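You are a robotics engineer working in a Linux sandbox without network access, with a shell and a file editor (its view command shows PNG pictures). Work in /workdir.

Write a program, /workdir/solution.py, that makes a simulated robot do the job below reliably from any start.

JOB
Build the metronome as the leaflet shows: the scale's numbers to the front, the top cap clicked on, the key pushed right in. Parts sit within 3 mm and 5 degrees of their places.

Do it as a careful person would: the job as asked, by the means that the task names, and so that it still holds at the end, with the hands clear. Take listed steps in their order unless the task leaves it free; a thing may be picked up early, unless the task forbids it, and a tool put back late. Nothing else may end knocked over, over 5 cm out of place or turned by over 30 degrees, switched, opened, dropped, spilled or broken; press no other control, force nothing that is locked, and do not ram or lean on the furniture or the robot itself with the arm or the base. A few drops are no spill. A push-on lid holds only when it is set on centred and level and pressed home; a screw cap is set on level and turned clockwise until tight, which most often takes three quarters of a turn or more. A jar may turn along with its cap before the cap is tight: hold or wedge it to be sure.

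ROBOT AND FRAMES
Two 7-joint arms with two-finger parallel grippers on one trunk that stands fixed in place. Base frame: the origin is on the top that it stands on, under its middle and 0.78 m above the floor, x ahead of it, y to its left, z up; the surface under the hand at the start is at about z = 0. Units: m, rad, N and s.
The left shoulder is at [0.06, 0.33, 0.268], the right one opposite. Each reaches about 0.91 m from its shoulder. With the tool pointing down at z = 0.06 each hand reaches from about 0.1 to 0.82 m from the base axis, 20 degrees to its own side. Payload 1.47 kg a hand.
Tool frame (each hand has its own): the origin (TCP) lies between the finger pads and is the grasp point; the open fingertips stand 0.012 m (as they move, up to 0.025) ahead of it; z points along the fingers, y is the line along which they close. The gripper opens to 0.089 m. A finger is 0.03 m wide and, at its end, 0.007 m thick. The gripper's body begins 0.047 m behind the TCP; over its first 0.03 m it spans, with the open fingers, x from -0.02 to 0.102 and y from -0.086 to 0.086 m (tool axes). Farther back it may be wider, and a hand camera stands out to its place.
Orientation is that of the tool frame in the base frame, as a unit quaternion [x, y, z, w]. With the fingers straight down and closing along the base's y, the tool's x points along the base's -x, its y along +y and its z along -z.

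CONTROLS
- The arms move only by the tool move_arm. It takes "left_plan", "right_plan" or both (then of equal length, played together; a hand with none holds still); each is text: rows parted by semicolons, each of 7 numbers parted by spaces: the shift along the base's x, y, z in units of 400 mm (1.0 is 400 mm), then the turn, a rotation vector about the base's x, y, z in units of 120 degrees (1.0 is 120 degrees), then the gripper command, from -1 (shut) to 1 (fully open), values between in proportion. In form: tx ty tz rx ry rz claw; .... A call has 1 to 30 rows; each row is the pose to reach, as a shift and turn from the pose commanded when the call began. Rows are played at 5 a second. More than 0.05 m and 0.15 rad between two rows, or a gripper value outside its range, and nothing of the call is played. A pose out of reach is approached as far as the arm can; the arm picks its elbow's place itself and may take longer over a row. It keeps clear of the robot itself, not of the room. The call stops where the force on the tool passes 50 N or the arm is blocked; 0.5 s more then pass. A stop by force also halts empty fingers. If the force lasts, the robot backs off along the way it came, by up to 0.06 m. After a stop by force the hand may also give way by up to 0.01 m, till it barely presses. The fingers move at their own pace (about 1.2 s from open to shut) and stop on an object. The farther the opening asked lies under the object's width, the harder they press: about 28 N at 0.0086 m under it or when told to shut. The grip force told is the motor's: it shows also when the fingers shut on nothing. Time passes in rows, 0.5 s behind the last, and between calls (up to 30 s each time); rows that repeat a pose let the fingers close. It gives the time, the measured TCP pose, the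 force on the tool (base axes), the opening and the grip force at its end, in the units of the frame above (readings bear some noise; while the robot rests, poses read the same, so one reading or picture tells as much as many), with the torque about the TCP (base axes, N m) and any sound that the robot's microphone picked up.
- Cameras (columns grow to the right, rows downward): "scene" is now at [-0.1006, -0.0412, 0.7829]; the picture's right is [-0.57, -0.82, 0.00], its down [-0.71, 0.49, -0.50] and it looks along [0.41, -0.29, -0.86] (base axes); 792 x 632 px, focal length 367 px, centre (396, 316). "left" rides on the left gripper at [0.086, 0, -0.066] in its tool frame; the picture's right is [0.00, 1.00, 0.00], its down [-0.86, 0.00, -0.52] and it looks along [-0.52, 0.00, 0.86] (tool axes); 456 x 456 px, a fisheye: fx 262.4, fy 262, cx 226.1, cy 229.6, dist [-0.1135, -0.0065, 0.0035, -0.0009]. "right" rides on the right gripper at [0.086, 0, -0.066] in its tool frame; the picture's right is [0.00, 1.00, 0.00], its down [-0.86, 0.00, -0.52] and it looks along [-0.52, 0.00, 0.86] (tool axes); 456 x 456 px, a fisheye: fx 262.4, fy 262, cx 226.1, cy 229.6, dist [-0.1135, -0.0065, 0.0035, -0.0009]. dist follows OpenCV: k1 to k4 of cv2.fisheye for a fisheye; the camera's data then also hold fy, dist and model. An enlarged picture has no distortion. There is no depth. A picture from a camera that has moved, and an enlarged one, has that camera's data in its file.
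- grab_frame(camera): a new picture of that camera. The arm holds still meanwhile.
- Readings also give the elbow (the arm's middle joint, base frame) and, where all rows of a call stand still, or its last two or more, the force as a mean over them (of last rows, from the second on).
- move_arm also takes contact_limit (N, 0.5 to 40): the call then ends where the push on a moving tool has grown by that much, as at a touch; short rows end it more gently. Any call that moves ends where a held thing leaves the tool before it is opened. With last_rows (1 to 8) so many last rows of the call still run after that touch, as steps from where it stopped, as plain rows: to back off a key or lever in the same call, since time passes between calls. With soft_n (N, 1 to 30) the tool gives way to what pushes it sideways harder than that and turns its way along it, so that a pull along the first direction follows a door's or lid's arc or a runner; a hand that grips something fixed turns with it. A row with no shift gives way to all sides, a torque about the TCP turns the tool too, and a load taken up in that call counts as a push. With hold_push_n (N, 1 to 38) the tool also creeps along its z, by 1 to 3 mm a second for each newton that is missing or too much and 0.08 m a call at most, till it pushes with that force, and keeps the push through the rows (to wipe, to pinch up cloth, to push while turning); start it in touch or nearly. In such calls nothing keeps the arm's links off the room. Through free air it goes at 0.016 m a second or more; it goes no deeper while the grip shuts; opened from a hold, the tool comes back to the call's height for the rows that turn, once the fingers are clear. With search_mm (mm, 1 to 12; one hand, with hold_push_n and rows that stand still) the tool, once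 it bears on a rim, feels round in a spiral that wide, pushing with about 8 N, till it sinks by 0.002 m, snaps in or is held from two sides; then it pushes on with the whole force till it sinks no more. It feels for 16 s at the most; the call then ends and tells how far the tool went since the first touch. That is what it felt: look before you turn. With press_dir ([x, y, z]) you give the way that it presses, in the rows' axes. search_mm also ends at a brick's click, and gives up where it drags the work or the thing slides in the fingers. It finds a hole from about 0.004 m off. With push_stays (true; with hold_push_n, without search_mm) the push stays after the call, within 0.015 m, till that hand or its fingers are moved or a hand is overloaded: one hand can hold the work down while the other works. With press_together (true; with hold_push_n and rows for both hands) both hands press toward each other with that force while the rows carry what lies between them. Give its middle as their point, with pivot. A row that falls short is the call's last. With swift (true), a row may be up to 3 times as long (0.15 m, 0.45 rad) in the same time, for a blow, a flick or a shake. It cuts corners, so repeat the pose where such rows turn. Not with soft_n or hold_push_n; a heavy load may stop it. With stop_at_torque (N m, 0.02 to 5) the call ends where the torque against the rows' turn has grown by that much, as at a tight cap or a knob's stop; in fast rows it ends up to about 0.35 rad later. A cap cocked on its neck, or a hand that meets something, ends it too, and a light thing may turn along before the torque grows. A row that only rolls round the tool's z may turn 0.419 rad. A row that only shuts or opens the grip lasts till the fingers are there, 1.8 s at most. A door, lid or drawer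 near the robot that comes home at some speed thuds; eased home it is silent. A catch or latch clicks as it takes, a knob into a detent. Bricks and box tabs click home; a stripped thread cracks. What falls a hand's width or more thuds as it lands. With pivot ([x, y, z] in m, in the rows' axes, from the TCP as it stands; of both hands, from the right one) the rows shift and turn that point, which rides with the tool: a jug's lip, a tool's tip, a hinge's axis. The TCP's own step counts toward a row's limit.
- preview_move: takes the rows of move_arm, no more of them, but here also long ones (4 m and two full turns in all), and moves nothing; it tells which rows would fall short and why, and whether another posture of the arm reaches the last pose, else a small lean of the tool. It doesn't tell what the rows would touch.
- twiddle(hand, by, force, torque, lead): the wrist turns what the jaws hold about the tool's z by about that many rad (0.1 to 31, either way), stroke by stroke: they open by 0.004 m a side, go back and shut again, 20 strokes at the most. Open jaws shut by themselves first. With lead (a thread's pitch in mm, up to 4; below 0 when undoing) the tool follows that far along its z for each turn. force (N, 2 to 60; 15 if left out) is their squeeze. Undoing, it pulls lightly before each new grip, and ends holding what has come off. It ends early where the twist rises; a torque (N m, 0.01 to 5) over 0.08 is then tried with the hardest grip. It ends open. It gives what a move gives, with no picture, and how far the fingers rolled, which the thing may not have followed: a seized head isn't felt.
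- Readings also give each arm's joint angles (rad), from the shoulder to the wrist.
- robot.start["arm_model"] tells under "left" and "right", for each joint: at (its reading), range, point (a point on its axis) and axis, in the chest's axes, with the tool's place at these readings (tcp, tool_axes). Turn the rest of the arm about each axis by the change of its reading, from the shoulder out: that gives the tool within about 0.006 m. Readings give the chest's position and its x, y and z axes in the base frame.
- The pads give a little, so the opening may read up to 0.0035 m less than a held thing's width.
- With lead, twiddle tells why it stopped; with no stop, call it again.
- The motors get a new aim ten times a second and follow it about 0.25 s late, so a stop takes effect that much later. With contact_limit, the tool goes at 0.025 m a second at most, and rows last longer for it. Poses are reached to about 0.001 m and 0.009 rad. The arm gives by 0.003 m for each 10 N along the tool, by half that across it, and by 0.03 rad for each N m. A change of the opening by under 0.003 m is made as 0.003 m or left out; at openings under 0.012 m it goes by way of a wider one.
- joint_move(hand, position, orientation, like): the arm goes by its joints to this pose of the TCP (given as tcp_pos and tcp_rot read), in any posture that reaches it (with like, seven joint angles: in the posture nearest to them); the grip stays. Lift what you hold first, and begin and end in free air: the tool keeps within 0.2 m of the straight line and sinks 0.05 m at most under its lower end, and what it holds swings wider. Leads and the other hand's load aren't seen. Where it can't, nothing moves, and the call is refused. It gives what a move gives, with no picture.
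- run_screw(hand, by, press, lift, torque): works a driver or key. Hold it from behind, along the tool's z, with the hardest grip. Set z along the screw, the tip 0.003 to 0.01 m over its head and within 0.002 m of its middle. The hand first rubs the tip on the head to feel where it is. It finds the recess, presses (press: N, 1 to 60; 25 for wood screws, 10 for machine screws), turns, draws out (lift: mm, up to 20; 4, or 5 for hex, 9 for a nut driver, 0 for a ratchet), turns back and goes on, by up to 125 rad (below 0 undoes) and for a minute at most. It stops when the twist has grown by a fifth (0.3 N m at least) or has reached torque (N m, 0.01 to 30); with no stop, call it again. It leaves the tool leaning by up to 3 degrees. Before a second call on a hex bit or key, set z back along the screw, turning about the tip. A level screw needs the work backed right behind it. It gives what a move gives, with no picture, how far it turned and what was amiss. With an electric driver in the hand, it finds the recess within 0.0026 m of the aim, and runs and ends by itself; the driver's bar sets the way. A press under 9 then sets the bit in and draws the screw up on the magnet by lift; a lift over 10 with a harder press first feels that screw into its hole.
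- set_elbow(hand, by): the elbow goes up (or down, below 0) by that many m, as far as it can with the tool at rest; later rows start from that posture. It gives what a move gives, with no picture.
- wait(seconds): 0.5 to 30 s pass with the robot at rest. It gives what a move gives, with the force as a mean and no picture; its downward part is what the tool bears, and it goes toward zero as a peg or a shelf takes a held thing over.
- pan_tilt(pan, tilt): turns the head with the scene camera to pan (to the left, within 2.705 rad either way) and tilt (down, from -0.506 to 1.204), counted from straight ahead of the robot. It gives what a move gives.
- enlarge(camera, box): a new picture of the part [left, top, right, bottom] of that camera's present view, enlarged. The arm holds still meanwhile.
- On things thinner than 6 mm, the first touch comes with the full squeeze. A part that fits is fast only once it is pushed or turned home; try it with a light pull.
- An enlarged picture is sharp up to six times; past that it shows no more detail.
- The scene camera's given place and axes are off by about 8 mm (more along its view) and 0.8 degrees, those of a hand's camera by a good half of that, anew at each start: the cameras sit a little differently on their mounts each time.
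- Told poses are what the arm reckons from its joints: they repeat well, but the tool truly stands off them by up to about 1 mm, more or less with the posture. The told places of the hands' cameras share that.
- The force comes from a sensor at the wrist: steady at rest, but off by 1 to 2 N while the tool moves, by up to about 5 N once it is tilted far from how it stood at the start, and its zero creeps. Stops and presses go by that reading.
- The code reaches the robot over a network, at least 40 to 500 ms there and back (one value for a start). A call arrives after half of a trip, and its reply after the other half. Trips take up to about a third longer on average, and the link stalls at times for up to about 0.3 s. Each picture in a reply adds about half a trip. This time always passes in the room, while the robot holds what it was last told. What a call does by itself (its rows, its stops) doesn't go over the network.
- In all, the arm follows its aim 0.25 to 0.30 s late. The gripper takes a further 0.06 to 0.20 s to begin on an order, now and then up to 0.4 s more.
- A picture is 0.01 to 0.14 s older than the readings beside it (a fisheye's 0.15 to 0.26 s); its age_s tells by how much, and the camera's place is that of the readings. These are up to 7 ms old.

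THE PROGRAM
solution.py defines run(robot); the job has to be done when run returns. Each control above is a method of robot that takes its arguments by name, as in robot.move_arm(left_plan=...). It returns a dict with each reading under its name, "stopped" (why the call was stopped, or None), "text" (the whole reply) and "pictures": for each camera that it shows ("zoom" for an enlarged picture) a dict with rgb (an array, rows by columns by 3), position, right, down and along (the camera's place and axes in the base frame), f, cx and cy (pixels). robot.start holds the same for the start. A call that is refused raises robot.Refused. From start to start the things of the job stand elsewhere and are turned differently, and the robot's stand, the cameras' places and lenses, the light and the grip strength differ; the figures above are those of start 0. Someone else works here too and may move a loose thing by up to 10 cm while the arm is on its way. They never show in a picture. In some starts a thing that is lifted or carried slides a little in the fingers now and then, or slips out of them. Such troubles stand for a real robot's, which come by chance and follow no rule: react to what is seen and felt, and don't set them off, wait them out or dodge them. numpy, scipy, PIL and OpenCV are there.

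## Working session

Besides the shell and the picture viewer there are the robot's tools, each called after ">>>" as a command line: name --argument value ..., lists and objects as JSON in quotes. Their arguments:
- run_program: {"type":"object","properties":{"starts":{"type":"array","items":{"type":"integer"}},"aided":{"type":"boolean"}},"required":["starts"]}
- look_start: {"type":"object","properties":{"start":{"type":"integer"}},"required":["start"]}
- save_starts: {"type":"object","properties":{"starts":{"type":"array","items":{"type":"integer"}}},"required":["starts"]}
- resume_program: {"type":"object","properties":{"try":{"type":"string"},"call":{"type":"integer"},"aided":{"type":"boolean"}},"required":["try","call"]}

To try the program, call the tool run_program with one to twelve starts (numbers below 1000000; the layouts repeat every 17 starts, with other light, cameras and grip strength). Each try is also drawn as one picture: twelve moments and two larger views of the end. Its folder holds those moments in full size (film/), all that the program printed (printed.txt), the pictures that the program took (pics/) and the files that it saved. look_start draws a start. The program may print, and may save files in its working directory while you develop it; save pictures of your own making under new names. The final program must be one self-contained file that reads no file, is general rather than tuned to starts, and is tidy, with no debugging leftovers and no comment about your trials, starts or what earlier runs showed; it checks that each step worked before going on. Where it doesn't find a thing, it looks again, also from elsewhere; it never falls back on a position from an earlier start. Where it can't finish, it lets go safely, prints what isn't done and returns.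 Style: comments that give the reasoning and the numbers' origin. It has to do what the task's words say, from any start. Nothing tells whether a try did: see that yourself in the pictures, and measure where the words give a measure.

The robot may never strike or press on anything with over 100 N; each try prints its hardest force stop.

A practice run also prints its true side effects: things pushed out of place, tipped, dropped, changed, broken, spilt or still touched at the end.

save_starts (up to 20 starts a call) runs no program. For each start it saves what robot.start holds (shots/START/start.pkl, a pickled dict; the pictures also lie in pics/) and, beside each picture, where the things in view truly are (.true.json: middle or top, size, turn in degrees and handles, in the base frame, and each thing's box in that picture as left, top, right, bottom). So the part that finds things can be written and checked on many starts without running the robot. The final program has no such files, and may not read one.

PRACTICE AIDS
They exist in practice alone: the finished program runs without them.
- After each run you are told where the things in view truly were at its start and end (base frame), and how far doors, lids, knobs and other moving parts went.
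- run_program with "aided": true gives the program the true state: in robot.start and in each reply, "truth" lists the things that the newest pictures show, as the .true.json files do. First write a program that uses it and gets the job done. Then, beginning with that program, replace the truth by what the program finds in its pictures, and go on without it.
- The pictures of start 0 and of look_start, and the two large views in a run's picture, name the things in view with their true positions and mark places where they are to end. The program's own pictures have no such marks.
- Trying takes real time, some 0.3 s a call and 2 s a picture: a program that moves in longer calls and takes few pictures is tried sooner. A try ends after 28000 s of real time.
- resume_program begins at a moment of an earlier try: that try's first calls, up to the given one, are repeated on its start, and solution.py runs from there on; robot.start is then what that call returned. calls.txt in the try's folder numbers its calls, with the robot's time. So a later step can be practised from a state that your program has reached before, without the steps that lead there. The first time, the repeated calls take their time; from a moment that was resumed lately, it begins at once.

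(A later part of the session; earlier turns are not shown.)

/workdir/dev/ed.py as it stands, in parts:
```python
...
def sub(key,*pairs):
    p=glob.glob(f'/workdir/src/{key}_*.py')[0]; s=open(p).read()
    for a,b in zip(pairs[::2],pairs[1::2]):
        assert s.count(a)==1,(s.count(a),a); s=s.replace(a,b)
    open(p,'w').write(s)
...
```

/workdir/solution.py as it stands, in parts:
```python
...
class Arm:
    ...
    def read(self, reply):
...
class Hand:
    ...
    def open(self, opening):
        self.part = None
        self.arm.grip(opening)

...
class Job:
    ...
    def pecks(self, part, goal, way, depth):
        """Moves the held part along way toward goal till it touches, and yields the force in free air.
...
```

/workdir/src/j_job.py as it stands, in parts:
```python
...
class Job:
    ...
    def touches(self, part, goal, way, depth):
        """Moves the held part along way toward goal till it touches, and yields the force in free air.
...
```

```bash
cd /workdir; cat src/g_bench.py src/h_eyes.py
```

```text
# --------------------------------------------------------------------- bench

CLEAR = 10 * MM         # kept from all things on the way: rows cut corners by a few mm
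TIGHT = 2 * MM          # the least room that the hand is lowered into: twice its error


class Bench:
    """What stands where: for keeping the hand clear and telling what hides what."""

    def __init__(self, robot):
        self.shoulder = np.add(robot.start["chest position"],
                               robot.start["arm_model"]["right"]["point"][0])
        # The arm keeps its hand 80 mm from the axis of the column that it stands on.
        self.column = Shape().barrel((0, 0, -270), (0, 0, 50), 80)
        self.kit = make_kit()
        self.fittings, self.surroundings = fittings_shape(), surroundings_shape()
        self.board = None

    def __getitem__(self, name):
        return next(part for part in self.kit if part.name == name)

    def loose(self):
        return [part for part in self.kit if not part.fitted]

    def put(self, part, pose):
        """Gives the part a new pose. What is fitted on it goes along."""
        for other in self.kit:
            if other.base is part and other.fitted and part.pose is not None:
                self.put(other, pose @ inv(part.pose) @ other.pose)
        part.pose = pose

    def in_holder(self, part, pose):
        return (part.holder is not None and tilt_of(pose) < 10 * DEG
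                and norm(place_of(self.board @ part.holder) - place_of(pose)) < 8 * MM)

    def things(self, *without):
        return [(self.fittings, self.board)] + [(part.shape, part.pose) for part in self.kit
                                                if part.pose is not None and part not in without]

    def gap(self, points, enough, *without):
        """How far the points are from the nearest thing, up to enough."""
        for shape, pose in [(self.surroundings, self.board), (self.column, shift(*self.shoulder)),
                            *self.things(*without)]:
            enough = shape.gap(apply(inv(pose), points), enough)
        return enough

    def rest_yaw(self, tool):
        """The yaw at which the wrist is unwound there: the camera faces away from the shoulder."""
        outward = place_of(tool) - self.shoulder
        return 0.8 * np.arctan2(outward[1], outward[0])

    def winding(self, tool):
        """How far the wrist is wound. Wound far to the right, the elbow swings toward the head."""
        return wrap(yaw_of(tool) - self.rest_yaw(tool), middle=20 * DEG)

    def spare_reach(self, tool):
        """By how much the arm could fold further at this pose.

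        The wrist joint lies 0.247 m behind the TCP and 0.076 m aside, toward the
        shoulder. The elbow's stop keeps it 0.134 m from there.
        """
        shoulder = apply(inv(tool), self.shoulder)
        return np.hypot(norm(shoulder[:2]) - 0.076, shoulder[2] + 0.247) - 0.134

    def room_for(self, part, grip, pose):
        """The open hand's clearance at the part, were it there, and on its way up."""
        tool, gap = pose @ grip.pose, CLEAR
        skin = apply(tool, hand_skin(grip.opening))
        if self.spare_reach(tool) < 8 * MM or skin[:, 2].min() < BOARD_TOP + TIGHT:
            return 0.0
        for rise in (0, 0.015, 0.03, 0.05):
            if gap > TIGHT:
                gap = self.gap(skin + (0, 0, rise), gap, part)
        return gap

    def takes(self, part, pose, grips):
        """Yields the ways to take the part at pose: their worth, the grip and the twin pose."""
        for grip in grips:
            for twin in part.twins:
                room = self.room_for(part, grip, pose @ twin)
                if room > TIGHT:
                    # Room counts most, then a sure grip, then an unwound wrist.
                    wound = sum(self.winding(end @ grip.pose) ** 2 for end in (pose @ twin, part.goal()))
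                    yield min(room, 6 * MM) / MM - grip.rank - wound / 6, grip, pose @ twin

    def grips_for(self, part, pose):
        return [grip for grip in part.grips if not grip.makeshift and self.room_for(part, grip, pose) > TIGHT]

    def free_places(self, part):
        """Poses on the mat where the part could stand well apart, the nearest first."""
        places = [self.board @ shift(x, y) for x in (-0.04, -0.01, 0.02) for y in np.arange(-0.3, 0.31, 0.04)]
        for place in sorted(places, key=lambda place: norm(place_of(place) - place_of(part.pose))):
            for spin in spins(12):
                if self.gap(apply(place @ spin, part.shape.points()), 2 * CLEAR, part) > 1.5 * CLEAR:
                    yield place @ spin

    def plan(self, part):
        """The part's next move: to its seat (None), or to a place where it can be taken for that."""
        for_seat = self.grips_for(part, part.goal())
        if part.at_seat():
            for _, grip, pose in sorted(self.takes(part, part.pose, for_seat), key=lambda take: -take[0]):
                if norm(turn_of(inv(part.goal()) @ pose)) < 12 * DEG:
                    return grip, pose, None
            raise Trouble("the hand can't get at the %s" % part.name)
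        takes = sorted(self.takes(part, part.pose, part.grips), key=lambda take: -take[0])
        for _, grip, pose in takes:
            if grip in for_seat:
                return grip, pose, None
        for place in self.free_places(part) if takes else ():
            if any(worth > 4 for worth, _, _ in self.takes(part, place, for_seat)):
                for _, grip, pose in takes[:3]:
                    if self.room_for(part, grip, place) > 2 * TIGHT:
                        return grip, pose, place
        raise Trouble("the hand can't get at the %s" % part.name)


class Hand:
    """The working hand: goes round things, and keeps track of what it holds."""

    def __init__(self, robot, bench):
        self.arm, self.bench = Arm(robot, "right"), bench
        self.part = None        # the part in the fingers
        self.grip = None        # the grip on it
        self.width = None       # the opening on it
        self.source = None      # where it was taken
        self.taken = None       # its pose in the tool's frame as it was taken
        self.hold = None        # and as it was last seen

    def route(self, goal):
        """Rows that lead round or over things to goal, no higher than they must."""
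        bench, start = self.bench, self.arm.aim
        swing = bench.rest_yaw(goal) + bench.winding(goal) - self.arm.wound_yaw()
        if self.part:
            skin = np.vstack([hand_skin(self.width), apply(self.hold, self.part.shape.points())])
        else:
            skin = np.vstack([hand_skin(self.arm.opening), hand_skin(self.arm.asked)])

        def gap(pose):
            points = apply(pose, skin)
            return bench.gap(points, min(CLEAR, points[:, 2].min() - BOARD_TOP), self.part)

        ends, known = [(end[:2, 3], gap(end)) for end in (start, goal)], {}

        def clear(pose):
            """Close to an end of the way, it may be as tight as it is there."""
            least = min(there + norm(pose[:2, 3] - place) / 4 for place, there in ends)
            return bench.spare_reach(pose) > 2 * MM and gap(pose) > min(least, CLEAR) - 1.5 * MM

        def passable(first, last, by):
            key = (first.tobytes(), last.tobytes())
            if key not in known:
                poses = rows_between(first, last, 0.012, by)
                known[key] = all(map(clear, poses[::-5] + poses))
            return known[key]

        def legs(stop, out, back):
            first, last = at_height(start, out), at_height(goal, back)
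            if stop is None:
                return [(start, first, 0), (first, last, swing), (last, goal, 0)]
            corners = [start, first] + [moved_to(end, (*stop, height)) for end, height in (
                (start, out), (start, max(out, back)), (goal, max(out, back)), (goal, back))]
            corners += [last, goal]
            return list(zip(corners, corners[1:], (0, 0, 0, swing, 0, 0, 0)))

        def cost(way):
            """Height counts double: a part that slips should not fall far."""
            return len(way) * 0.01 + sum(norm((a - b)[:3, 3] * (1, 1, 2)) for a, b, _ in way)

        # The wrist turns on the way or, where there is no room for that, at a stop.
        stops = [None, start[:2, 3], goal[:2, 3]] + [
            apply(bench.board, (-0.03, y, 0))[:2] for y in np.arange(-0.3, 0.31, 0.1)]
        heights = [end[2, 3] + rise for end in (start, goal)
                   for rise in (0, 0.015, 0.03, 0.06, 0.1, 0.15, 0.22, 0.3)]
        for way in sorted((legs(stop, out, back) for stop in stops
                           for out in heights for back in heights), key=cost):
            if all(passable(*leg) for leg in way[-1:] + way):
                return [pose for first, last, by in way if by or not np.allclose(first, last)
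                        for pose in rows_between(first, last, 0.025, by) + [last]]
        raise Trouble("there is no clear way for the hand")

    def play(self, poses, **options):
        """Plays rows; returns whether they all ran. Raises if the part is lost."""
        stopped = self.arm.play(poses, **options)
        note("stop", stopped) if stopped else None
        if self.part:
            self.part.pose = self.arm.pose @ self.hold
            if "left the tool" in (stopped or "") or self.arm.opening < self.width / 2:
                name, self.part.pose, self.part = self.part.name, None, None
                raise Trouble("the %s slipped out of the fingers" % name)
        return not stopped

    def travel(self, goal):
        self.arm.trim()
        if not self.play(self.route(goal) + [goal]):
            raise Trouble("the arm was stopped on its way")
        note("aim", inv(self.arm.aim) @ self.arm.pose) if norm(place_of(self.arm.aim) - place_of(self.arm.pose)) > 1.5 * MM else None

    def slide(self, goal, step=0.012, rest=0, **options):
        """Goes straight to goal; returns whether it got there."""
        return self.play(rows_between(self.arm.aim, goal, step) + [goal] * rest, **options)

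    def slide_by(self, way, step=0.012, rest=0, **options):
        return self.slide(shift(*way) @ self.arm.aim, step, rest, **options)

    def close_on(self, part, grip):
        self.arm.grip(0.0)
        # The pads give by up to 3.5 mm.
        if not max(grip.width - 4 * MM, grip.width / 3) < self.arm.opening < grip.width + 3 * MM:
            raise Trouble("the fingers shut to %.1f mm on the %s" % (self.arm.opening / MM, part.name))
        self.part, self.grip, self.width, self.source = part, grip, self.arm.opening, part.pose
        self.taken = self.hold = inv(self.arm.pose) @ part.pose

    def open(self, opening):
        self.part = None
        self.arm.grip(opening)

    def draw_off(self):
        """Opens the empty fingers a little and rises to where they can open fully."""
        self.open(max(self.arm.opening + 0.006, 0.02))
        skin = apply(self.arm.aim, hand_skin(FULL_OPENING))
        rise = max(np.arange(0.03, 0.13, 0.015), key=lambda rise: self.bench.gap(skin + (0, 0, rise), CLEAR))
        self.slide_by((0, 0, rise), 0.005, contact_limit=8)


class Helper:
    """The left hand: it watches from the side, and keeps the loose plinth from sliding away from the key."""

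    # Rolled by 35 degrees, its camera sees the plinth, the hand clears the case,
    # and the shut fingers meet the plinth's side with an edge.
    ROLLED = turn(x=-35 * DEG) @ hand_pose((0, 0, 0), np.pi)

    def __init__(self, robot):
        self.arm, self.trail, self.touching = Arm(robot, "left"), [], False
        self.way = self.free = None

    def park(self):
        """Out of the right arm's way, passing in front of the lamp."""
        self.arm.set_opening(0)
        for place in ((0.24, self.arm.aim[1, 3], 0.46), (0.26, 0.26, 0.48)):
            if self.arm.move(moved_to(self.arm.aim, place)):
                raise Trouble("the left arm was stopped on its way")

    def watch(self, board):
        self.arm.move(board @ shift(0, 0.52, 0.44) @ self.ROLLED, rest=4)
        note("watch", self.arm.joints, np.array(self.arm.reply["left_elbow"]) / MM)

    def set_against(self, plinth):
        near = plinth @ shift(0, 0.078, 0.008) @ self.ROLLED @ shift(z=-finger_reach(0))
        for pose in (moved_to(self.arm.aim, (0.23, 0.1, 0.3)), shift(-0.05, 0.03, 0.1) @ near, near):
            self.trail.append(self.arm.aim)
            if self.arm.move(pose, 0.025, rest=2):
                raise Trouble("the left arm was stopped on its way")
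        self.trail.append(near)
        self.way, self.free = -plinth[:3, 1], self.arm.force
        if not self.arm.move(shift(*0.02 * self.way) @ near, 0.7 * MM, contact_limit=2.5):
            raise Trouble("the left hand found no plinth")
        self.touching = True

    def push_back(self, push, reply):
        """Takes up two thirds of the key's push; the plinth's friction on the mat holds the rest."""
        if self.touching:
            self.arm.read(reply)
            missing = 0.67 * push - (self.free - self.arm.force) @ self.way
            if abs(missing) > 1.5:
                self.arm.move(shift(*0.3 * MM * missing * self.way) @ self.arm.aim)
            note("back", push, missing, (self.free - self.arm.force) @ self.way, self.arm.pose[1, 3] / MM)

    def withdraw(self):
        self.touching = False
        while self.trail:
            self.arm.move(self.trail.pop(), 0.025, rest=1)


# ---------------------------------------------------------------------- eyes

SURE = 0.55             # true fits find over half of their edges
FOUND = 0.42            # chance fits of all but the smallest part find a third at the most
GLIMPSED = 0.3          # enough where a part is known to be, though partly hidden
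STANDING = (4, 4, 0.5, 0.3, 0.3, 5)     # spreads for a part that stands on the mat
IN_HAND = (2, 1, 2, 0.7, 1.5, 1)        # and for one in the fingers, in the tool's axes
# For looking over the board: the y looked at, the distance and the hand's yaw.
LOOKOUTS = ((-0.2, 0.48, -90), (0.2, 0.38, -90), (0.03, 0.4, 90), (0.25, 0.3, 90),
            (-0.15, 0.42, 90), (-0.3, 0.42, 0), (0, 0.45, 0))


def best(results):
    return max(results, key=lambda result: result[1], default=(None, 0.0))


class Eyes:
    """Takes the camera round, and keeps the parts' poses on the bench up to date."""

    def __init__(self, robot, bench, hand, helper):
        self.bench, self.hand, self.arm = bench, hand, hand.arm
        self.camera, self.side = Camera(robot, self.arm), Camera(robot, helper.arm, self.arm)

    def fly(self, place, yaw, lean=0):
        """A move high over the bench, for as long as nothing is known of it."""
        goal = hand_pose(place, yaw * DEG, lean * DEG)
        rows = rows_between(self.arm.aim, goal, swing=yaw * DEG - self.arm.wound_yaw())
        if self.arm.play(rows + [goal] * 2):
            raise Trouble("the arm was stopped on its way")

    def calibrate(self):
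        plinth = self.bench["plinth"]

        def sight(view, middle, half_size, yaws):
            return best(fit_pose([view], plinth.shape, pose, (5, 5, 5, 0.5, 0.5, 2))
                        for pose in sweep(view, plinth.shape, middle, half_size, yaws, 3))

        self.fly((0.2, -0.65, 0.33), -130)
        self.fly((0.29, -0.33, 0.33), -90, 20)
        view = self.camera.look([(0.1, -0.58, 0), (0.45, -0.08, 0)])
        first, share = sight(view, np.array([0.28, -0.33, BOARD_TOP]), (0.12, 0.2), np.arange(-20, 21, 4) * DEG)
        sightings, shares = [(view, first)], [share]
        for yaw, lean in ((110, 20), (90, -10), (30, 0), (-60, -10), (-150, 0)):
            place = (*first[:2, 3], 0.25) - 0.1 * hand_pose((0, 0, 0), yaw * DEG, lean * DEG)[:3, 2] * (1, 1, 0)
            self.fly(place, yaw, lean)
            view = self.camera.look(apply(first, plinth.shape.corners), 0.03)
            pose, share = sight(view, place_of(first), (0.03, 0.03), [yaw_of(first)])
            sightings.append((view, pose))
            shares.append(share)
        board, miss = self.camera.calibrate(sightings, np.array(rectangle((-60, 60), (-60, 60), 14)) * MM)
        note("board", board, "miss", miss, np.array(shares) * 100)
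        self.bench.board = plinth.pose = board

    def calibrate_side(self):
        """Corrects the left camera's mount, so that it shows the plinth where the right one does."""
        plinth = self.bench["plinth"]
        view = self.side.look(plinth.corners(), 0.04)
        pose, share = fit_pose([view], plinth.shape, plinth.pose, (8, 8, 8, 0.4, 0.4, 0.4), tries=6)
        note("side", inv(plinth.pose) @ pose, share)
        if share > GLIMPSED:
            self.side.mount = inv(view.tool) @ plinth.pose @ inv(pose) @ view.camera

    def side_view(self, part, points):
        """For a slim part, a list with the left camera's picture of the points.

        The right camera lies in the plane between the fingers, and so can hardly
        tell how such a part has slid or swung in that plane.
        """
        calibrated = self.side.mount is not self.side.told_mount
        return [self.side.look(points, 0.025)] if part.slim and calibrated else []

    def look_at(self, point, distance, half_size, yaw=-90, slant=0):
        """Takes the empty hand to where it sees the point, from about that side."""
        self.arm.set_opening(FULL_OPENING)
        skin = hand_skin(FULL_OPENING)
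        for change in (0, 20, -20, 45, -45, 90, -90, 135, -135, 180):
            for lean in (18 - slant, 18 - slant / 2, 5, -10):
                pose = hand_pose((0, 0, 0), (yaw + change) * DEG, lean * DEG)
                # Past the fingers, the view is free round a line 18 degrees off the tool's axis.
                seen = place_of(self.camera.mount) + apply(turn(y=-18 * DEG), (0, 0, distance))
                pose = moved_to(pose, point - apply(pose, seen))
                if (self.bench.spare_reach(pose) > 0.02 and self.bench.winding(pose) > -150 * DEG
                        and self.bench.gap(apply(pose, skin), 3 * CLEAR) > 2 * CLEAR):
                    self.hand.travel(pose)
                    return self.camera.look([point], half_size)
        raise Trouble("there is no place to look from")

    def search(self, view, part, middle, half_size, lost):
        """The part's likeliest pose round middle, and its share of edges found."""
        bench = self.bench
        screens = bench.things(*lost)
        likely = [part.pose] if part.fitted else [part.goal()] if part.tries and part.base.fitted else []
        for pose in likely + ([] if part.holder is None else [bench.board @ part.holder]):
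            if view.shows(apply(pose, part.shape.corners)).all():
                views = [view] + self.side_view(part, apply(pose, part.shape.corners))
                pose, share = fit_pose(views, part.shape, pose, part.play, screens, tries=3)
                note("likely", part.name, inv(bench.board) @ pose, share)
                if share > FOUND:
                    return pose, 1.0
        if part.holder is not None:
            return None, 0.0

        def stands_free(pose):
            """What seems to stand within another thing is a part of that."""
            inside = min(part.shape.gap(apply(inv(pose) @ there, shape.points()), CLEAR)
                         for shape, there in screens)
            return min(inside, bench.gap(apply(pose, part.shape.corners), CLEAR, *lost) / 3) > -1.5 * MM

        yaws = np.arange(-40, 41, 4) if part.fitted else np.arange(0, 360 / len(part.twins), 8)
        poses = sweep(view, part.shape, np.r_[middle[:2], BOARD_TOP], half_size, yaws * DEG, 8)
        return best(result for result in (fit_pose([view], part.shape, pose, STANDING) for pose in poses)
                    if stands_free(result[0]))

    def survey(self, parts):
        """Looks over the board, from one place after another, till the parts are found."""
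        bench = self.bench
        found = {part: (None, 0.0) for part in parts}
        for y, distance, yaw in LOOKOUTS:
            # A part that has given trouble is looked for more thoroughly.
            lost = [part for part in parts if found[part][1] < min(SURE + 0.1 * max(part.tries - 2, 0), 1)]
            if not lost:
                break
            middle = apply(bench.board, (-0.02, y, 0))
            view = self.look_at(middle, distance, 0.45 * distance, yaw)
            for part in sorted(lost, key=lambda part: -part.size):
                pose, share = self.search(view, part, middle, (0.14, 0.4 * distance), lost)
                note("find", part.name, inv(bench.board) @ pose, share) if share > 0.4 else None
                if share > max(found[part][1], FOUND):
                    found[part] = pose, share
                    bench.put(part, pose)
                if found[part][1]:
                    lost.remove(part)
        for part in parts:
            if not part.fitted:
                part.pose = found[part][0]

    def see(self, part, turns=(np.eye(4),)):
        """Measures a part from where the hand is."""
        view = self.camera.look(part.corners(), 0.015)
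        pose, share = best(fit_pose([view], part.shape, part.pose @ spin,
                                    STANDING if part.holder is None else part.play,
                                    self.bench.things(part), tries=3) for spin in turns)
        note("see", part.name, inv(part.pose) @ pose, share)
        # A fit that has wandered far may have found a few edges of a part that is further off still.
        if share < (0.4 if norm(place_of(pose) - place_of(part.pose)) < 4 * MM else SURE):
            raise Trouble("the %s is not where it was" % part.name)
        part.pose = pose

    def see_held(self, views=None, must=True):
        """Measures how the part lies in the fingers: it may have slid down or swung."""
        hand, part = self.hand, self.hand.part
        views = views or [self.camera.look(part.corners(), 0.02)] + self.side_view(part, part.corners())
        tool, screens = views[0].tool, self.bench.things(part)
        pads = tool @ shift(z=0.012)
        pose, share = fit_pose(views, part.shape, tool @ hand.taken, IN_HAND, screens, pads, 3)
        slid, slid_share = fit_pose(views, part.shape, shift(z=-0.012) @ tool @ hand.taken,
                                    (1, 1, 9, 0.7, 1.5 if part.name == "key" else 5, 1), screens,
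                                    hand_pose(place_of(pads), yaw_of(tool)), 4)
        if slid_share > share + 0.06 and norm(place_of(pose) - place_of(slid)) > 3 * MM:
            pose, share, hand.taken = slid, slid_share, inv(tool) @ slid
            note("SLID")
        note("held", part.name, inv(tool @ hand.hold) @ pose, share, slid_share)
        if share > GLIMPSED + 0.05:
            part.pose, hand.hold = pose, inv(tool) @ pose
            hand.taken = hand.hold if part.slim else hand.taken
        elif must:
            raise Trouble("the %s can't be made out in the fingers" % part.name)

    def line_up(self, part):
        """Holds the part off its seat and measures both in the same pictures."""
        seen = self.bench["plinth"] if part.name == "key" else part.base
        self.hand.travel(part.goal(part.depth) @ part.hover @ inv(self.hand.hold))
        both, mouth = [*part.corners(), *seen.corners()], apply(part.goal(part.depth), part.nose)
        views = [self.camera.look(both, 0.008), *self.side_view(part, both),
                 self.camera.look([mouth, apply(part.pose, part.nose)], 0.03)]
        self.see_held(views)
        pose, share = fit_pose(views, seen.shape, seen.pose, np.multiply(seen.play, 0.7), self.bench.things(seen), tries=3)
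        note("base", seen.name, inv(seen.pose) @ pose, share)
        if share < GLIMPSED:
            raise Trouble("the %s is not where it was" % seen.name)
        if part.name != "case":     # which hides too much of the plinth for a close measure
            self.bench.put(seen, pose)

    def inspect(self, part):
        """Measures a part on its seat, and those by it, from two sides. Returns them."""
        names = {"scale": [], "rod": ["movement", "scale"], "case": [],
                 "weight": ["plinth", "movement", "scale", "rod"]}
        things = [self.bench[name] for name in names.get(part.name, [part.base.name])] + [part]
        size = max(thing.size for thing in things)
        middle = np.minimum(apply(part.pose, part.middle), (1, 1, 0.11 if part.slim else 1))
        views = [self.look_at(middle, 0.19 + size / 2, 0.02 + 0.6 * size, yaw, 40) for yaw in part.sides]
        views += self.side_view(part, np.vstack([thing.corners() for thing in things]))
        for thing in things:
            screens = self.bench.things(thing)
            pose, share = fit_pose(views, thing.shape, thing.pose, thing.play, screens, tries=4)
            if thing is part:
                # It may also stand proud of its seat.
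                proud = fit_pose(views, part.shape, part.goal(5 * MM), np.add(part.play, 2), screens, tries=4)
                note("proud", inv(part.goal()) @ proud[0], proud[1])
                pose, share = proud if proud[1] > share + 0.1 else (pose, share)
            note("check", thing.name, inv(thing.goal() if thing.base else self.bench.board) @ pose, share)
            if share > GLIMPSED:
                self.bench.put(thing, pose)
            elif thing is part or thing.name in ("scale", "rod"):
                thing.fitted = False
                raise Trouble("the %s is not on its seat" % thing.name)
        return things

    def see_weight(self):
        """Measures the weight through the case's window. Returns whether it was made out."""
        plinth, weight = self.bench["plinth"], self.bench["weight"]
        close = self.look_at(place_of(weight.ideal()), 0.26, 0.04, 165, 30)
        wide = self.camera.look(plinth.corners(), 0.02)
        self.bench.put(plinth, fit_pose([wide], plinth.shape, plinth.pose, plinth.play,
                                        self.bench.things(plinth), tries=3)[0])
        weight.pose, share = fit_pose([close], weight.shape, weight.ideal(), (2.5, 2.5, 0.2, 1, 1, 0), tries=4)
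        note("window", weight.off_centre() / MM, share)
        return share > 0.6 * GLIMPSED       # it is dark in there
```

```bash
cd /workdir; cat src/j_job.py; cat dev/logger.py; cat dev/ed.py
```

```text
# ----------------------------------------------------------------------- job

GIVE = 0.4 * MM         # of the arm and the pads together, for each newton of push
PEGS = (14 * MM, 0)     # their middle on the plinth
PEG_PLAY = 2.2 * DEG    # how far the movement can turn on them, either way
ASIDES = np.array([(0, 0), (0, -2), (1.7, 1), (-1.7, 1), (1.7, -1), (-1.7, -1), (0, 2)]) * MM
TRIES = 7               # for each part


class Job:
    def __init__(self, robot):
        self.bench = Bench(robot)
        self.hand = Hand(robot, self.bench)
        self.arm = self.hand.arm
        self.helper = Helper(robot)
        self.eyes = Eyes(robot, self.bench, self.hand, self.helper)
        self.rod_thrown = False

    def over(self, part, tool):
        """The tool's pose, raised till the fingers are clear over the part and what stands by it."""
        top = max(other.corners()[:, 2].max() for other in self.bench.kit
                  if other is part or other.fitted and part.at_seat())
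        return shift(z=max(top + 1.5 * CLEAR - apply(tool, hand_skin(0.018))[:, 2].min(), 0)) @ tool

    def grasp(self, part, grip):
        """Looks at the part from over it and again from around it, and shuts the fingers on it."""
        hand, seated = self.hand, part.at_seat()
        self.arm.set_opening(max(grip.opening, 0.05))
        hand.travel(self.over(part, part.pose @ grip.pose))
        if not (seated and part.slim):
            self.eyes.see(part)
        tool = part.pose @ grip.pose
        self.arm.set_opening(grip.opening)
        hand.slide(at_height(tool, self.arm.aim[2, 3]), rest=2)
        hand.slide(tool, 0.005, rest=1, contact_limit=5)
        if norm(place_of(tool) - place_of(self.arm.pose)) > 2.5 * MM:
            raise Trouble("the fingers met something over the %s" % part.name)
        if not seated:
            self.eyes.see(part, part.look_alikes)
        hand.close_on(part, grip)

    def draw_out(self, part):
        """Draws a key that is part way in back, till it is clear of the case."""
        if part.name == "key" and part.misfit(part.nose)[0] < 0.052:
            self.hand.slide_by(part.goal()[:3, 1] * (part.left_to_go() - 0.056), 0.002)

    def lift(self, part):
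        """Lifts the part clear of the mat or its holder, even if it slides on the way."""
        hand = self.hand
        self.draw_out(part)
        hand.slide_by((0, 0, 0.012) if not self.bench.in_holder(part, part.pose)
                      else 0.055 * part.pose[:3, 2], 0.006, rest=2)
        self.eyes.see_held()

    def feel_for_hole(self, way, free):
        """Lets the arm's own search find a hole. That moves the aim, which the force then tells."""
        arm, aim = self.arm, self.arm.aim
        self.hand.play([aim] * 3, hold_push_n=5, search_mm=3, press_dir=way.tolist())
        if not arm.reply["stopped"]:
            arm.aim = moved_to(aim, place_of(arm.pose) + GIVE * (free - arm.force))

    def touches(self, part, goal, way, depth):
        """Moves the held part along way toward goal till it touches, and yields the force in free air.

        Where it stops on the hole's rim, depth short of goal, the scale or the rod
        is slid about. That would drag at what stands by then, so the later parts
        are drawn back instead, and tried 2 mm aside.
        """
        hand, slid = self.hand, part.name in ("scale", "rod")

        def short():
            return (apply(goal, part.nose) - apply(part.pose, part.nose)) @ way

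        start, across = short(), np.array([goal[:3, 0], np.cross(way, goal[:3, 0])])
        for aside in ASIDES[:1 if slid else None] @ across:
            self.arm.trim()
            hand.slide(shift(*aside - short() * way) @ goal @ inv(hand.hold), 0.006, rest=1)
            free = self.arm.force
            # The end of the way is slow: a jolt of 20 mm a second would throw the scale or the rod over.
            if short() < 0.02 or hand.slide_by(way * (short() - 0.019), 0.004, contact_limit=3.5):
                hand.slide_by(way * (short() + 6 * MM), MM, contact_limit=3.5)
            note("left", short() / MM, "force", self.arm.force - free, "at", inv(goal) @ part.pose)
            if slid and abs(short() - depth) < 2.5 * MM:
                self.feel_for_hole(way, free)
                note("search", "at", inv(goal) @ part.pose)
            yield free
            if abs(short() - depth) > 2.5 * MM:
                break
            hand.slide_by(-4 * MM * way, 0.002)
        hand.slide_by(way * (short() - start), 0.004)

    def level_key(self, key):
        """Lays the key's nose on the floor of the case's slot, to learn its height.

        The camera looks down on the key, and can't tell whether it has sagged.
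        """
        hand, sill = self.hand, (0, 28 * MM, 0)
        for rise in (0, 4 * MM, -4 * MM, 8 * MM):
            outside, inside = (shift(z=rise) @ key.goal(short) @ inv(hand.hold) for short in (0.054, 0.035))
            hand.slide(outside, 0.006, rest=1)
            if hand.slide(inside, 0.002, rest=1, contact_limit=2.5):
                # The slot is 9 mm higher than the key is thick, and has the hole behind its middle.
                hand.slide_by((0, 0, -9 * MM), 0.6 * MM, contact_limit=2)
                sag = apply(inv(key.goal()) @ key.pose, sill)[2] + 4.5 * MM
                note("sag", sag / MM, rise / MM, bool(self.arm.reply["stopped"]))
                # It swings about the pads, which are as far behind its middle as the sill is ahead.
                hand.hold = hand.hold @ shift(y=-sill[1]) @ turn(x=-sag / (2 * sill[1])) @ shift(*sill)
                hand.taken, key.pose = hand.hold, self.arm.pose @ hand.hold
                return
            hand.slide(outside, 0.006)
        raise Trouble("the key does not find the slot in the case")

    def set_down(self, part, place):
        """Lowers the held part onto the mat or into its holder."""
        depth = part.holder_depth * self.bench.in_holder(part, place)
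        for _ in range(2):
            self.hand.travel(shift(z=depth + 0.015) @ place @ inv(self.hand.hold))
            self.eyes.see_held(must=False)
            for _ in self.pecks(part, place, np.array([0, 0, -1.0]), depth):
                if not depth or part.pose[2, 3] - place[2, 3] < depth - 8 * MM:
                    return
        raise Trouble("the %s does not go into its holder" % part.name)

    def insert(self, part):
        """Leads the held part into its seat and presses it. Returns whether it felt home."""
        for attempt in range(3):
            self.eyes.line_up(part)
            goal = part.goal()
            if part.name == "key":
                self.level_key(part)
            if part.name == "weight":
                # It passes the scale's top 3.6 mm off; the rod's tip finds its hole from 2 mm.
                back = apply(inv(part.base.goal()) @ part.goal(part.depth), part.nose)[0] - 2.2 * MM
                goal = goal @ shift(-max(back, 0))
            for free in self.pecks(part, goal, goal[:3, :3] @ part.way, part.depth):
                # A push fit bears on its rim even when it is rightly placed.
                if part.left_to_go() < part.depth + {"cap": 1, "key": attempt}.get(part.name, -1.5) * MM:
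                    home = self.press(part, free)
                    # Far past its seat, it has gone down beside the hole. The key may have slid in the fingers.
                    if ((home or part.left_to_go() < min(3 * MM, part.depth - MM))
                            and (part.left_to_go() > -5 * MM or part.name == "key")):
                        return home
            self.draw_out(part)
        raise Trouble("the %s does not go in" % part.name)

    def press(self, part, free):
        """Pushes the held part on in small steps. Returns whether it felt home.

        free is the force that was read in free air.
        """
        way = part.goal()[:3, :3] @ part.way

        def push_on(by):
            load = self.arm.force - free
            aside = load - way * (load @ way)
            if part.name == "key" and part.left_to_go() < part.depth - 3 * MM:
                # A quarter of the push, downward, keeps the movement from tipping on its pegs.
                # Past 2 mm of that, it would be the key that gives way in the fingers.
                sunk = -apply(inv(part.goal()) @ part.pose, part.nose)[2]
                aside[2] = np.clip(aside[2] + 0.25 * load @ way, -3 * (sunk < 2 * MM), 0.5)
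            self.hand.slide_by(way * by + 0.4 * GIVE * aside, 0.8 * MM)
            push = (free - self.arm.force) @ way
            self.helper.push_back(push, self.arm.reply)
            profile.append("%.1f:%.0f%s" % (part.left_to_go() / MM, push, self.arm.reply.get("heard", "")))
            return push

        profile = []
        self.arm.heard, felt, push, stalls, home = "", [], 0, 0, False
        part.presses += 1
        sliding = min(1 + 5 * part.presses, 30)
        for _ in range(30):
            left = part.left_to_go()
            felt.append((left, push))
            # At a stop, 4.5 N more move the hand by under a mm.
            firm = any(push - before > 4.5 and there - left < MM for there, before in felt)
            if part.name == "cap":
                most, home = min(10 + 9 * part.presses, 37), "snap" in self.arm.heard and push > 14
            elif part.name == "key":
                sliding = max(sliding, push) if left > 2.5 * MM else sliding
                most = min(sliding + 11 if left < part.depth - 4 * MM else 11 + 5 * part.presses, 37)
                home = left < 2.5 * MM and firm and push > sliding + 6
            else:
                most, home = 6, left < 2.5 * MM and push > 5
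            stalls += push > most
            if home or stalls > 3 or left < -9 * MM:
                break
            push = push_on(min(1.5 * MM, GIVE * (most + 3 - push)))
        for _ in range(12):
            if push < 2.5:
                break
            push = push_on(-GIVE * min(push - 1, 6))
        note("press", *profile, "force", self.arm.force - free, home, inv(part.goal()) @ part.pose)
        return home or "snap" in self.arm.heard

    def stance(self, part):
        """The pose in which a part with play in its seat is let go.

        The rod can't stand on its round foot: it leans by 1.9 degrees in its bush,
        which takes the weight 3.3 mm aside. The key's push will turn the movement
        on its pegs, and so take the bush 2 mm to the left. So the rod's foot is
        pushed there at once, and the rod is leaned to the right against that, at
        first also a little to the front, so that the weight passes the scale.
        """
        if part.name == "rod":
            turned = turn_about(apply(self.bench["plinth"].pose, (*PEGS, 0)), -PEG_PLAY)
            left = apply(inv(part.goal()), place_of(turned @ part.ideal()))[1] + MM
            return part.goal() @ shift(y=np.clip(left, MM, 3.5 * MM)) @ turn(1.4 * DEG, -0.35 * DEG)
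        if part.name == "weight":
            return part.base.goal() @ turn(1.6 * DEG) @ part.seat
        return part.goal()

    def settle(self, part):
        """Brings the held part into its stance and loosens the fingers, so that it comes to rest between them."""
        hand = self.hand
        if part.name in ("weight", "case"):
            hand.slide(at_height(self.arm.aim, self.arm.pose[2, 3] + MM))
        if part.name in ("rod", "weight"):
            self.eyes.see_held(must=False)
            if not part.at_seat():
                raise Trouble("the %s is beside its seat" % part.name)
        stance = self.stance(part)
        tool = at_height(stance @ inv(hand.hold), self.arm.pose[2, 3])
        hand.slide(tool, 0.6 * MM, rest=1)
        hand.slide_by(0.7 * (place_of(tool) - place_of(self.arm.pose)), rest=1)
        if part.name in ("weight", "case"):
            hand.slide_by((0, 0, -3 * MM), 0.4 * MM, contact_limit=2)
        note("settle", inv(stance) @ part.pose, self.arm.force)
        hand.open(hand.width + 3.5 * MM)
        hand.slide(self.arm.aim, rest=5)
        part.pose = stance
        if part.name == "weight":
            part.base.pose = stance @ inv(part.seat)

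    def turn_movement(self):
        """Draws the movement round to its other stop by the held key, for a rod that leans to the left."""
        # The key first takes up 2 degrees of play in its hole, and is then set straight in that.
        for pivot, by in ((PEGS, 2 * PEG_PLAY + 2.5 * DEG), ((-4 * MM, -12 * MM), -2.5 * DEG)):
            pivot = apply(self.bench["plinth"].pose, (*pivot, 0))
            self.hand.play([turn_about(pivot, angle) @ self.arm.aim for angle in np.linspace(0, by, 16)])
            note("steer", by / DEG, self.arm.force)

    def let_go(self, part):
        self.hand.open(self.hand.grip.opening)
        self.hand.slide(self.over(part, self.arm.aim), rest=1)
        self.helper.withdraw()

    def fit_part(self, part):
        """Moves the part one step on: to a better place for taking it, into its seat, or home in it."""
        seated = part.at_seat()
        grip, part.pose, place = self.bench.plan(part)
        note("==", part.name, part.grips.index(grip), seated, place is not None and inv(self.bench.board) @ place)
        self.grasp(part, grip)
        if not seated:
            self.lift(part)
        if place is not None:
            self.set_down(part, place)
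            self.let_go(part)
            return
        if part.name == "key":
            self.helper.set_against(self.bench["plinth"].pose)
        home = self.press(part, self.arm.force) if seated else self.insert(part)
        if part.name in ("scale", "rod", "weight", "case"):
            self.settle(part)
        else:
            if part.name == "key" and self.rod_thrown:
                self.helper.withdraw()
                self.turn_movement()
            part.pose = part.goal()
        self.let_go(part)
        for thing in self.eyes.inspect(part):
            if thing is part or thing.name in ("scale", "rod"):
                thing.fitted = thing.in_place()
        note("off", part.name, part.off_centre() / MM)
        # A stop that was not felt clearly is felt for once more; the cap must be heard.
        if not home and (part.presses < 2 or part.name == "cap"):
            part.fitted = False
        if part.name == "rod" and part.presses < 3 and norm((part.pose - self.stance(part))[:3, 2]) > 1.5 * DEG:
            part.fitted = False
        if part.name == "weight" and part.presses < 4 and norm(part.off_centre()) > 2.3 * MM:
            part.fitted = False

    def free_hands(self):
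        """Leaves what is held in its seat or where it was taken, and draws both hands off."""
        hand, part = self.hand, self.hand.part
        if part and not part.at_seat():
            self.set_down(part, hand.source)
        if part:
            self.let_go(part)
        elif self.bench.board is not None:
            hand.draw_off()
        self.helper.withdraw()

    def fit_all(self):
        """Fits the loose parts in their order. After any trouble, it looks at everything anew."""
        bench, trouble = self.bench, None
        while bench.loose():
            part = bench.loose()[0]
            part.tries += 1
            if part.tries > TRIES:
                raise trouble or Trouble("the %s does not stay in its place" % part.name)
            try:
                if trouble:
                    self.free_hands()
                    self.eyes.survey([bench["plinth"], *bench.loose()])
                elif part.pose is None:
                    self.eyes.survey(bench.loose())
                if part.pose is None:
                    raise Trouble("the %s is not to be seen" % part.name)
                self.fit_part(part)
                trouble = None
            except Trouble as reason:
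                note("TROUBLE", reason)
                print("Trying again: %s." % reason)
                trouble = reason

    def build(self):
        bench = self.bench
        self.helper.park()
        self.eyes.calibrate()
        self.helper.watch(bench.board)
        self.eyes.calibrate_side()
        self.fit_all()
        # A jolt may have thrown the rod over inside the case.
        for _ in range(2):
            off = bench["weight"].off_centre() if self.eyes.see_weight() else np.zeros(2)
            if norm(off) < 2.7 * MM or (abs(off[1]) if self.rod_thrown else off[1]) < 1.8 * MM:
                break
            self.rod_thrown, bench["key"].fitted = off[1] > 0, False
            self.fit_all()
        self.hand.travel(hand_pose(apply(bench.board, (-0.02, -0.25, 0.28)), -60 * DEG))

    def give_up(self, reason):
        try:
            self.free_hands()
        except Trouble:
            # The part can't be taken back, so it is lowered on the spot.
            self.arm.move(shift(z=-0.3) @ self.arm.aim, 0.004, contact_limit=3)
            self.hand.open(self.arm.opening + 0.01)
            self.arm.move(shift(z=0.08) @ self.arm.aim, 0.005, contact_limit=8)
            self.helper.withdraw()
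        print("Stopped: %s. Not fitted: %s." % (
            reason, ", ".join(part.name for part in self.bench.loose()) or "nothing"))


def run(robot):
    job = Job(robot)
    try:
        job.build()
        print("The metronome is built.")
    except Trouble as reason:
        job.give_up(reason)

# ---- development harness (not part of the final program)
import pickle as _pk, traceback as _tb, cv2 as _cv
class _Log:
    def __init__(s,r):
        s._r=r; s.Refused=r.Refused; s.start=r.start; s.log=[]; s._add('start',{},r.start)
    def _add(s,n,k,o):
        o=dict(o); o['pictures']={c:{**p,'rgb':_cv.imencode('.png',p['rgb'])[1]} for c,p in o.get('pictures',{}).items()}
        s.log.append((n,k,o))
    def __getattr__(s,n):
        f=getattr(s._r,n)
        def g(**k):
            try: o=f(**k)
            except s._r.Refused as e:
                s.log.append((n,k,{'refused':str(e)})); raise
            s._add(n,k,o); return o
        return g
_run=run
def run(robot):
    global _LOG
    _LOG=r=_Log(robot)
    try: _run(r)
    except Exception: _tb.print_exc(file=__import__('sys').stdout)
    finally: _pk.dump(r.log,open('log.pkl','wb'))

def heard(arm):
    import re
    return re.findall(r'heard[^\n;]*',arm.reply['text'])
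def _fmt(x):
    if isinstance(x,np.ndarray):
        if x.shape==(4,4): x=np.r_[place_of(x)/MM,turn_of(x)/DEG]
        return '['+' '.join('%.1f'%v for v in x.ravel())+']'
    return '%.2f'%x if isinstance(x,(float,np.floating)) else str(x)
def note(*a):
    open('notes.txt','a').write('%d '%(len(_LOG.log)-1)+' '.join(map(_fmt,a))+'\n')
_fit_pose=fit_pose; _FITS=[]; _look=Camera.look
def _lk(s,*a,**k):
    v=_look(s,*a,**k); v.call=len(_LOG.log)-1; v.opening=[(a.opening,a.pose) for a in s.arms]; return v
Camera.look=_lk
def fit_pose(views,shape,pose,spreads,screens=(),about=None,tries=0):
    r=_fit_pose(views,shape,pose,spreads,screens,about,tries)
    nm=lambda s:getattr(s,'name',None)
    _FITS.append(dict(views=[(v.call,v.tool,v.mount,v.opening) for v in views],shape=nm(shape),pose=pose,spreads=spreads,screens=[(nm(s),p) for s,p in screens],about=about,tries=tries,out=r))
    _pk.dump(_FITS,open('fits.pkl','wb'))
    return r
for _n in [n for n in list(globals()) if n.endswith('_shape')]:
    def _w(f,n):
        def g(*a):
            s=f(*a); s.name=n[:-6]; return s
        return g
    globals()[_n]=_w(globals()[_n],_n)
import glob
def sub(key,*pairs):
    p=glob.glob(f'/workdir/src/{key}_*.py')[0]; s=open(p).read()
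    for a,b in zip(pairs[::2],pairs[1::2]):
        assert s.count(a)==1,(s.count(a),a); s=s.replace(a,b)
    open(p,'w').write(s)
def between(key,a,b,new):
    p=glob.glob(f'/workdir/src/{key}_*.py')[0]; s=open(p).read()
    i=s.index(a); j=s.index(b,i+1) if b else len(s)
    open(p,'w').write(s[:i]+new+s[j:])
```

```bash
cd /workdir; cat > /tmp/e.py <<'E'
exec(open('/workdir/dev/ed.py').read())
sub('j','for _ in self.pecks(part, place','for _ in self.touches(part, place','for free in self.pecks(','for free in self.touches(',
 'for attempt in range(3):\n            self.eyes.line_up','for attempt in range(4 if part.slim else 3):\n            self.eyes.line_up')
E
python /tmp/e.py; sh dev/build.sh; python -c "import ast;ast.parse(open('solution.py').read())"; ls; ls dev; cat dev/n.sh dev/end.py dev/lab.py dev/mock.py dev/x_tip.py
```

```text
dev
pics
runs
shots
solution.py
src
src_016
src_019
src_022
src_023
src_027
start0
base.py
build.sh
calls.py
e1.py
e2.py
e3.py
e4.py
e5.py
e6.py
e7.py
e8.py
ed.py
end.py
jt.py
lab.py
lean.py
logger.py
m0.npy
mock.py
mont.py
n.sh
off.py
plan.py
show.py
tr.py
x_elbow.py
x_side.py
x_tip.py
x_window.py
# usage: n.sh run [from-pattern]
sed -n "/${2:-.}/,\$p" /workdir/runs/$1/notes.txt | grep -v 'force on the tool changed' | cut -c1-220
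# usage: end.py run-glob...  last true offsets in the plinth's frame (mm)
import sys,pickle,glob,numpy as np
N={'clockwork movement':(-2,0,44),'tempo scale':(-4,0,127),'pendulum rod':(-20,0,115.5),'sliding weight':(-20,0,135),'pyramid case':(0,0,116),'top cap':(-13,0,219),'winding key':(-4,-43,46.5)}
for g in sys.argv[1:]:
  for r in sorted(glob.glob(f'/workdir/runs/{g}/log.pkl')):
    T={t['name']:t for c in pickle.load(open(r,'rb')) for t in c[2].get('truth',[])}
    if 'metronome plinth' not in T: continue
    P=T['metronome plinth']; a=-np.radians(P['yaw']+90); R=np.array([[np.cos(a),-np.sin(a),0],[np.sin(a),np.cos(a),0],[0,0,1]])
    print(r.split('/')[-2],' '.join('%s(%.1f,%.1f)'%(n.split()[1][:3],*(R@(np.array(T[n]['centre'])-[*P['centre'][:2],0])*1000-s)[:2]) for n,s in N.items()))
import sys,glob; sys.path.insert(0,'/workdir/dev')
from off import loadlog,picviews,sheet,CAMR,pickle
for _f in sorted(glob.glob('/workdir/src/[a-z]_*.py')): exec(compile(open(_f).read(),_f,'exec'))
np.set_printoptions(precision=2,suppress=True,linewidth=170)
TOLD=shift(0.08647,0.0010,-0.06563); TOLD[:3,:3]=CAMR
from types import SimpleNamespace as NS
def arms(o,tool): return [NS(opening=a,pose=b) for a,b in (o if isinstance(o,list) else [(o,tool)])]
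def mkviews(run,mount=None,opening=0.089):
    return {k:View(p,camera_pose(p)@inv(TOLD),TOLD if mount is None else mount,arms(opening,camera_pose(p)@inv(TOLD))) for k,p in picviews(run).items()}
def six(T): return np.r_[place_of(T)/MM,turn_of(T)/DEG]
def draw(v,items,k=2,screens=()):
    im=cv2.resize(v.rgb,None,fx=k,fy=k,interpolation=cv2.INTER_CUBIC)
    for j,(s,T) in enumerate(items):
        P=apply(T,s.outline(place_of(inv(T)@v.camera))[:,:3]); P=P[v.shows(P,[i for n,i in enumerate(items) if n!=j]+list(screens))]
        for u in v.project(P): cv2.circle(im,tuple(((u+.5)*k*8-4).astype(int)),8 if k>1 else 4,[(0,255,255),(255,0,255),(0,255,0),(255,255,0)][j%4],-1,cv2.LINE_AA,3)
    return im
def edge_report(shape,obs,reach=1.2,names=None):
    """obs: (view,pose,screens). Per edge: best displacement (mm) and radius change."""
    out=[]
    for i,e in enumerate(list(shape.edges)+list(shape.barrels)):
        s=Shape(); s.solids=shape.solids
        if isinstance(e,tuple): s.barrels=[e]; P=e[0][:,:3]; t=e[0][0,3:]; kind='barrel'
        else: s.edges=[e]; P=e[:,:3]; t=e[0,3:]; kind='line' if np.allclose(e[:,3:],t) else 'ring'
        c=P.mean(0); A=[];b=[];w=[]
        for v,T,sc in obs:
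            m=v.match(s,T,reach*MM,sc)
            if not m: continue
            r=m.misses(T); J=[(m.misses(T@shift(*d))-r)/1e-4 for d in np.eye(3)*1e-4]
            p0=m.points.copy(); d=p0-c
            if kind=='barrel': d-=np.outer(d@t,t)
            m.points=p0+unit(d)*1e-4*(kind!='line'); J.append((m.misses(T)-r)/1e-4)
            A.append(np.array(J).T); b.append(-r/MM); w.append(m.trust**2/(1+(m.pixel/0.0003)**2))
        if not A: continue
        A=np.vstack(A);b=np.concatenate(b);w=np.concatenate(w);x=np.zeros(4)
        if w.sum()<8: continue
        for _ in range(20):
            W=w/(1+((A@x-b)/0.2)**2); x=np.linalg.solve(A.T*W@A+np.eye(4)*0.3,A.T*W@b)
        print(i,kind,(c/MM).round(1),'xyz'[np.abs(t).argmax()] if kind!='ring' else 'r%.1f'%(norm(P[0]-c)/MM),x,'n%d'%w.sum(),'mad %.2f'%np.median(abs(A@x-b)))
def note(*a): print(*[six(x) if getattr(x,'shape',0)==(4,4) else x for x in a])
def loadfits(run):
    L=loadlog(run); F=pickle.load(open(glob.glob(f'/workdir/runs/{run}/fits.pkl')[0],'rb')); V={}; S={}
    def sh(n):
        if n not in S: S[n]=globals()[n+'_shape']()
        return S[n]
    for f in F:
        for c,tool,m,o in f['views']:
            if c not in V: V[c]=View(L[c][2]['pictures']['zoom'],tool,m,arms(o,tool)); V[c].call=c; V[c].opening=o
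        f['call']=c; f['views']=[V[v[0]] for v in f['views']]; f['name']=f['shape']; f['shape']=sh(f['shape']); f['screens']=[(sh(n),p) for n,p in f['screens'] if n]
    return F
def refit(f,**k): return fit_pose(**{**{q:f[q] for q in('views','shape','pose','spreads','screens','about','tries')},**k})
import os
if os.path.exists('/tmp/m.png'): os.remove('/tmp/m.png')
def crop(v,P,half,n=300):
    u=v.project(np.array([P]))[0]; s=v.focal/norm(P-place_of(v.camera))*half
    M=np.array([[2*s/n,0,u[0]-s],[0,2*s/n,u[1]-s]])
    return cv2.warpAffine(v.rgb,M,(n,n),flags=cv2.WARP_INVERSE_MAP|cv2.INTER_CUBIC)
exec(open('/workdir/dev/lab.py').read())
import json,time
NAMES={'movement':'clockwork movement','weight':'sliding weight','case':'pyramid case','cap':'top cap','scale':'tempo scale','rod':'pendulum rod','key':'winding key'}
class Fake:
    def __init__(s,start=0):
        s.start=pickle.load(open(f'/workdir/shots/{start}/start.pkl','rb'))
    def preview_move(s,**k): return {'text':''}
def mkjob(start):
    j=Job(Fake(start)); T={}
    for f in glob.glob(f'/workdir/shots/{start}/pics/*.true.json'):
        for t in json.load(open(f))['things']: T[t['name']]=t
    B=shift(0.259,round(T['winding key']['centre'][1]+0.291,2),0.008)
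    j.bench.board=j.bench["plinth"].pose=B
    for p in j.bench.kit[1:]:
        t=T[NAMES[p.name]]
        p.pose=B@p.holder if p.holder is not None else shift(*t['centre'][:2],0.008)@turn(z=(t['yaw']+90)*DEG)
    a=j.arm; a.wy=-np.pi/2; a.pose=a.aim=hand_pose(apply(B,(0,0,0.3)),a.wy)
    a.wound_yaw=lambda:a.wy
    def play(poses,**o):
        for p in poses: a.wy=wrap(yaw_of(p),middle=a.wy); a.pose=a.aim=p
        a.opening=a.asked or a.opening; a.last=poses
    a.play=play; a.unfold=lambda:0
    return j

def run(robot):
    import pickle
    robot.start=dict(robot.start); robot.start['arm_model']=pickle.load(open('/workdir/shots/0/start.pkl','rb'))['arm_model']
    a=Arm(robot,'right'); a.asked=0; left=Arm(robot,'left'); left.asked=0
    T={}
    def show(tag):
        T.update({t['name']:t for t in a.reply.get('truth',[])}); P=np.array(T['metronome plinth']['centre'])
        print(tag,'t%.0f'%a.reply['t'],a.force,a.reply['right_wrist_torque'],'p%d'%(T['metronome plinth']['yaw']+90),' '.join('%s(%d,%d y%d t%s)'%(n.split()[1][:3],*np.round((T[n]['centre']-P)[:2]*1000-s),T[n]['yaw']+90,T[n].get('tilt')) for n,s in (('clockwork movement',(-2,0)),('pendulum rod',(-20,0)),('sliding weight',(-20,0)),('tempo scale',(-4,0)),('winding key',(-4,-43)))))
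    a.move(a.aim,rest=1); show('start')
    left.move(shift(y=0.003)@left.aim,0.0005)
    P=shift(*T['metronome plinth']['centre'][:2],0.008)@turn(z=(T['metronome plinth']['yaw']+90)*DEG)
    def about(p,r): return P@shift(*p)@r@inv(P@shift(*p))
    h=a.aim
    for d in (0.5,1,1.5,2):
        a.play([about((0,0.025,0.016),turn(x=-(d-e)*DEG))@h for e in (.33,.17,0)]); show('tip%.1f'%d)
    for _ in range(5): a.move(a.aim,rest=8); show('hold')
    for d in (1.5,1,.5,0,-.3):
        a.play([about((0,0.025,0.016),turn(x=-(d+e)*DEG))@h for e in (.33,.17,0)]); show('tip%.1f'%d)
    h=a.aim
    for d in (1,2,3,4,5,6):
        a.play([about((0.014,0,0.016),turn(z=(d-e)*DEG))@h for e in (.66,.33,0)]); show('yaw%.1f'%d)
    a.grip(0.022); show('open')
    for _ in range(3): robot.wait(seconds=20); a.move(a.aim); show('wait')
```

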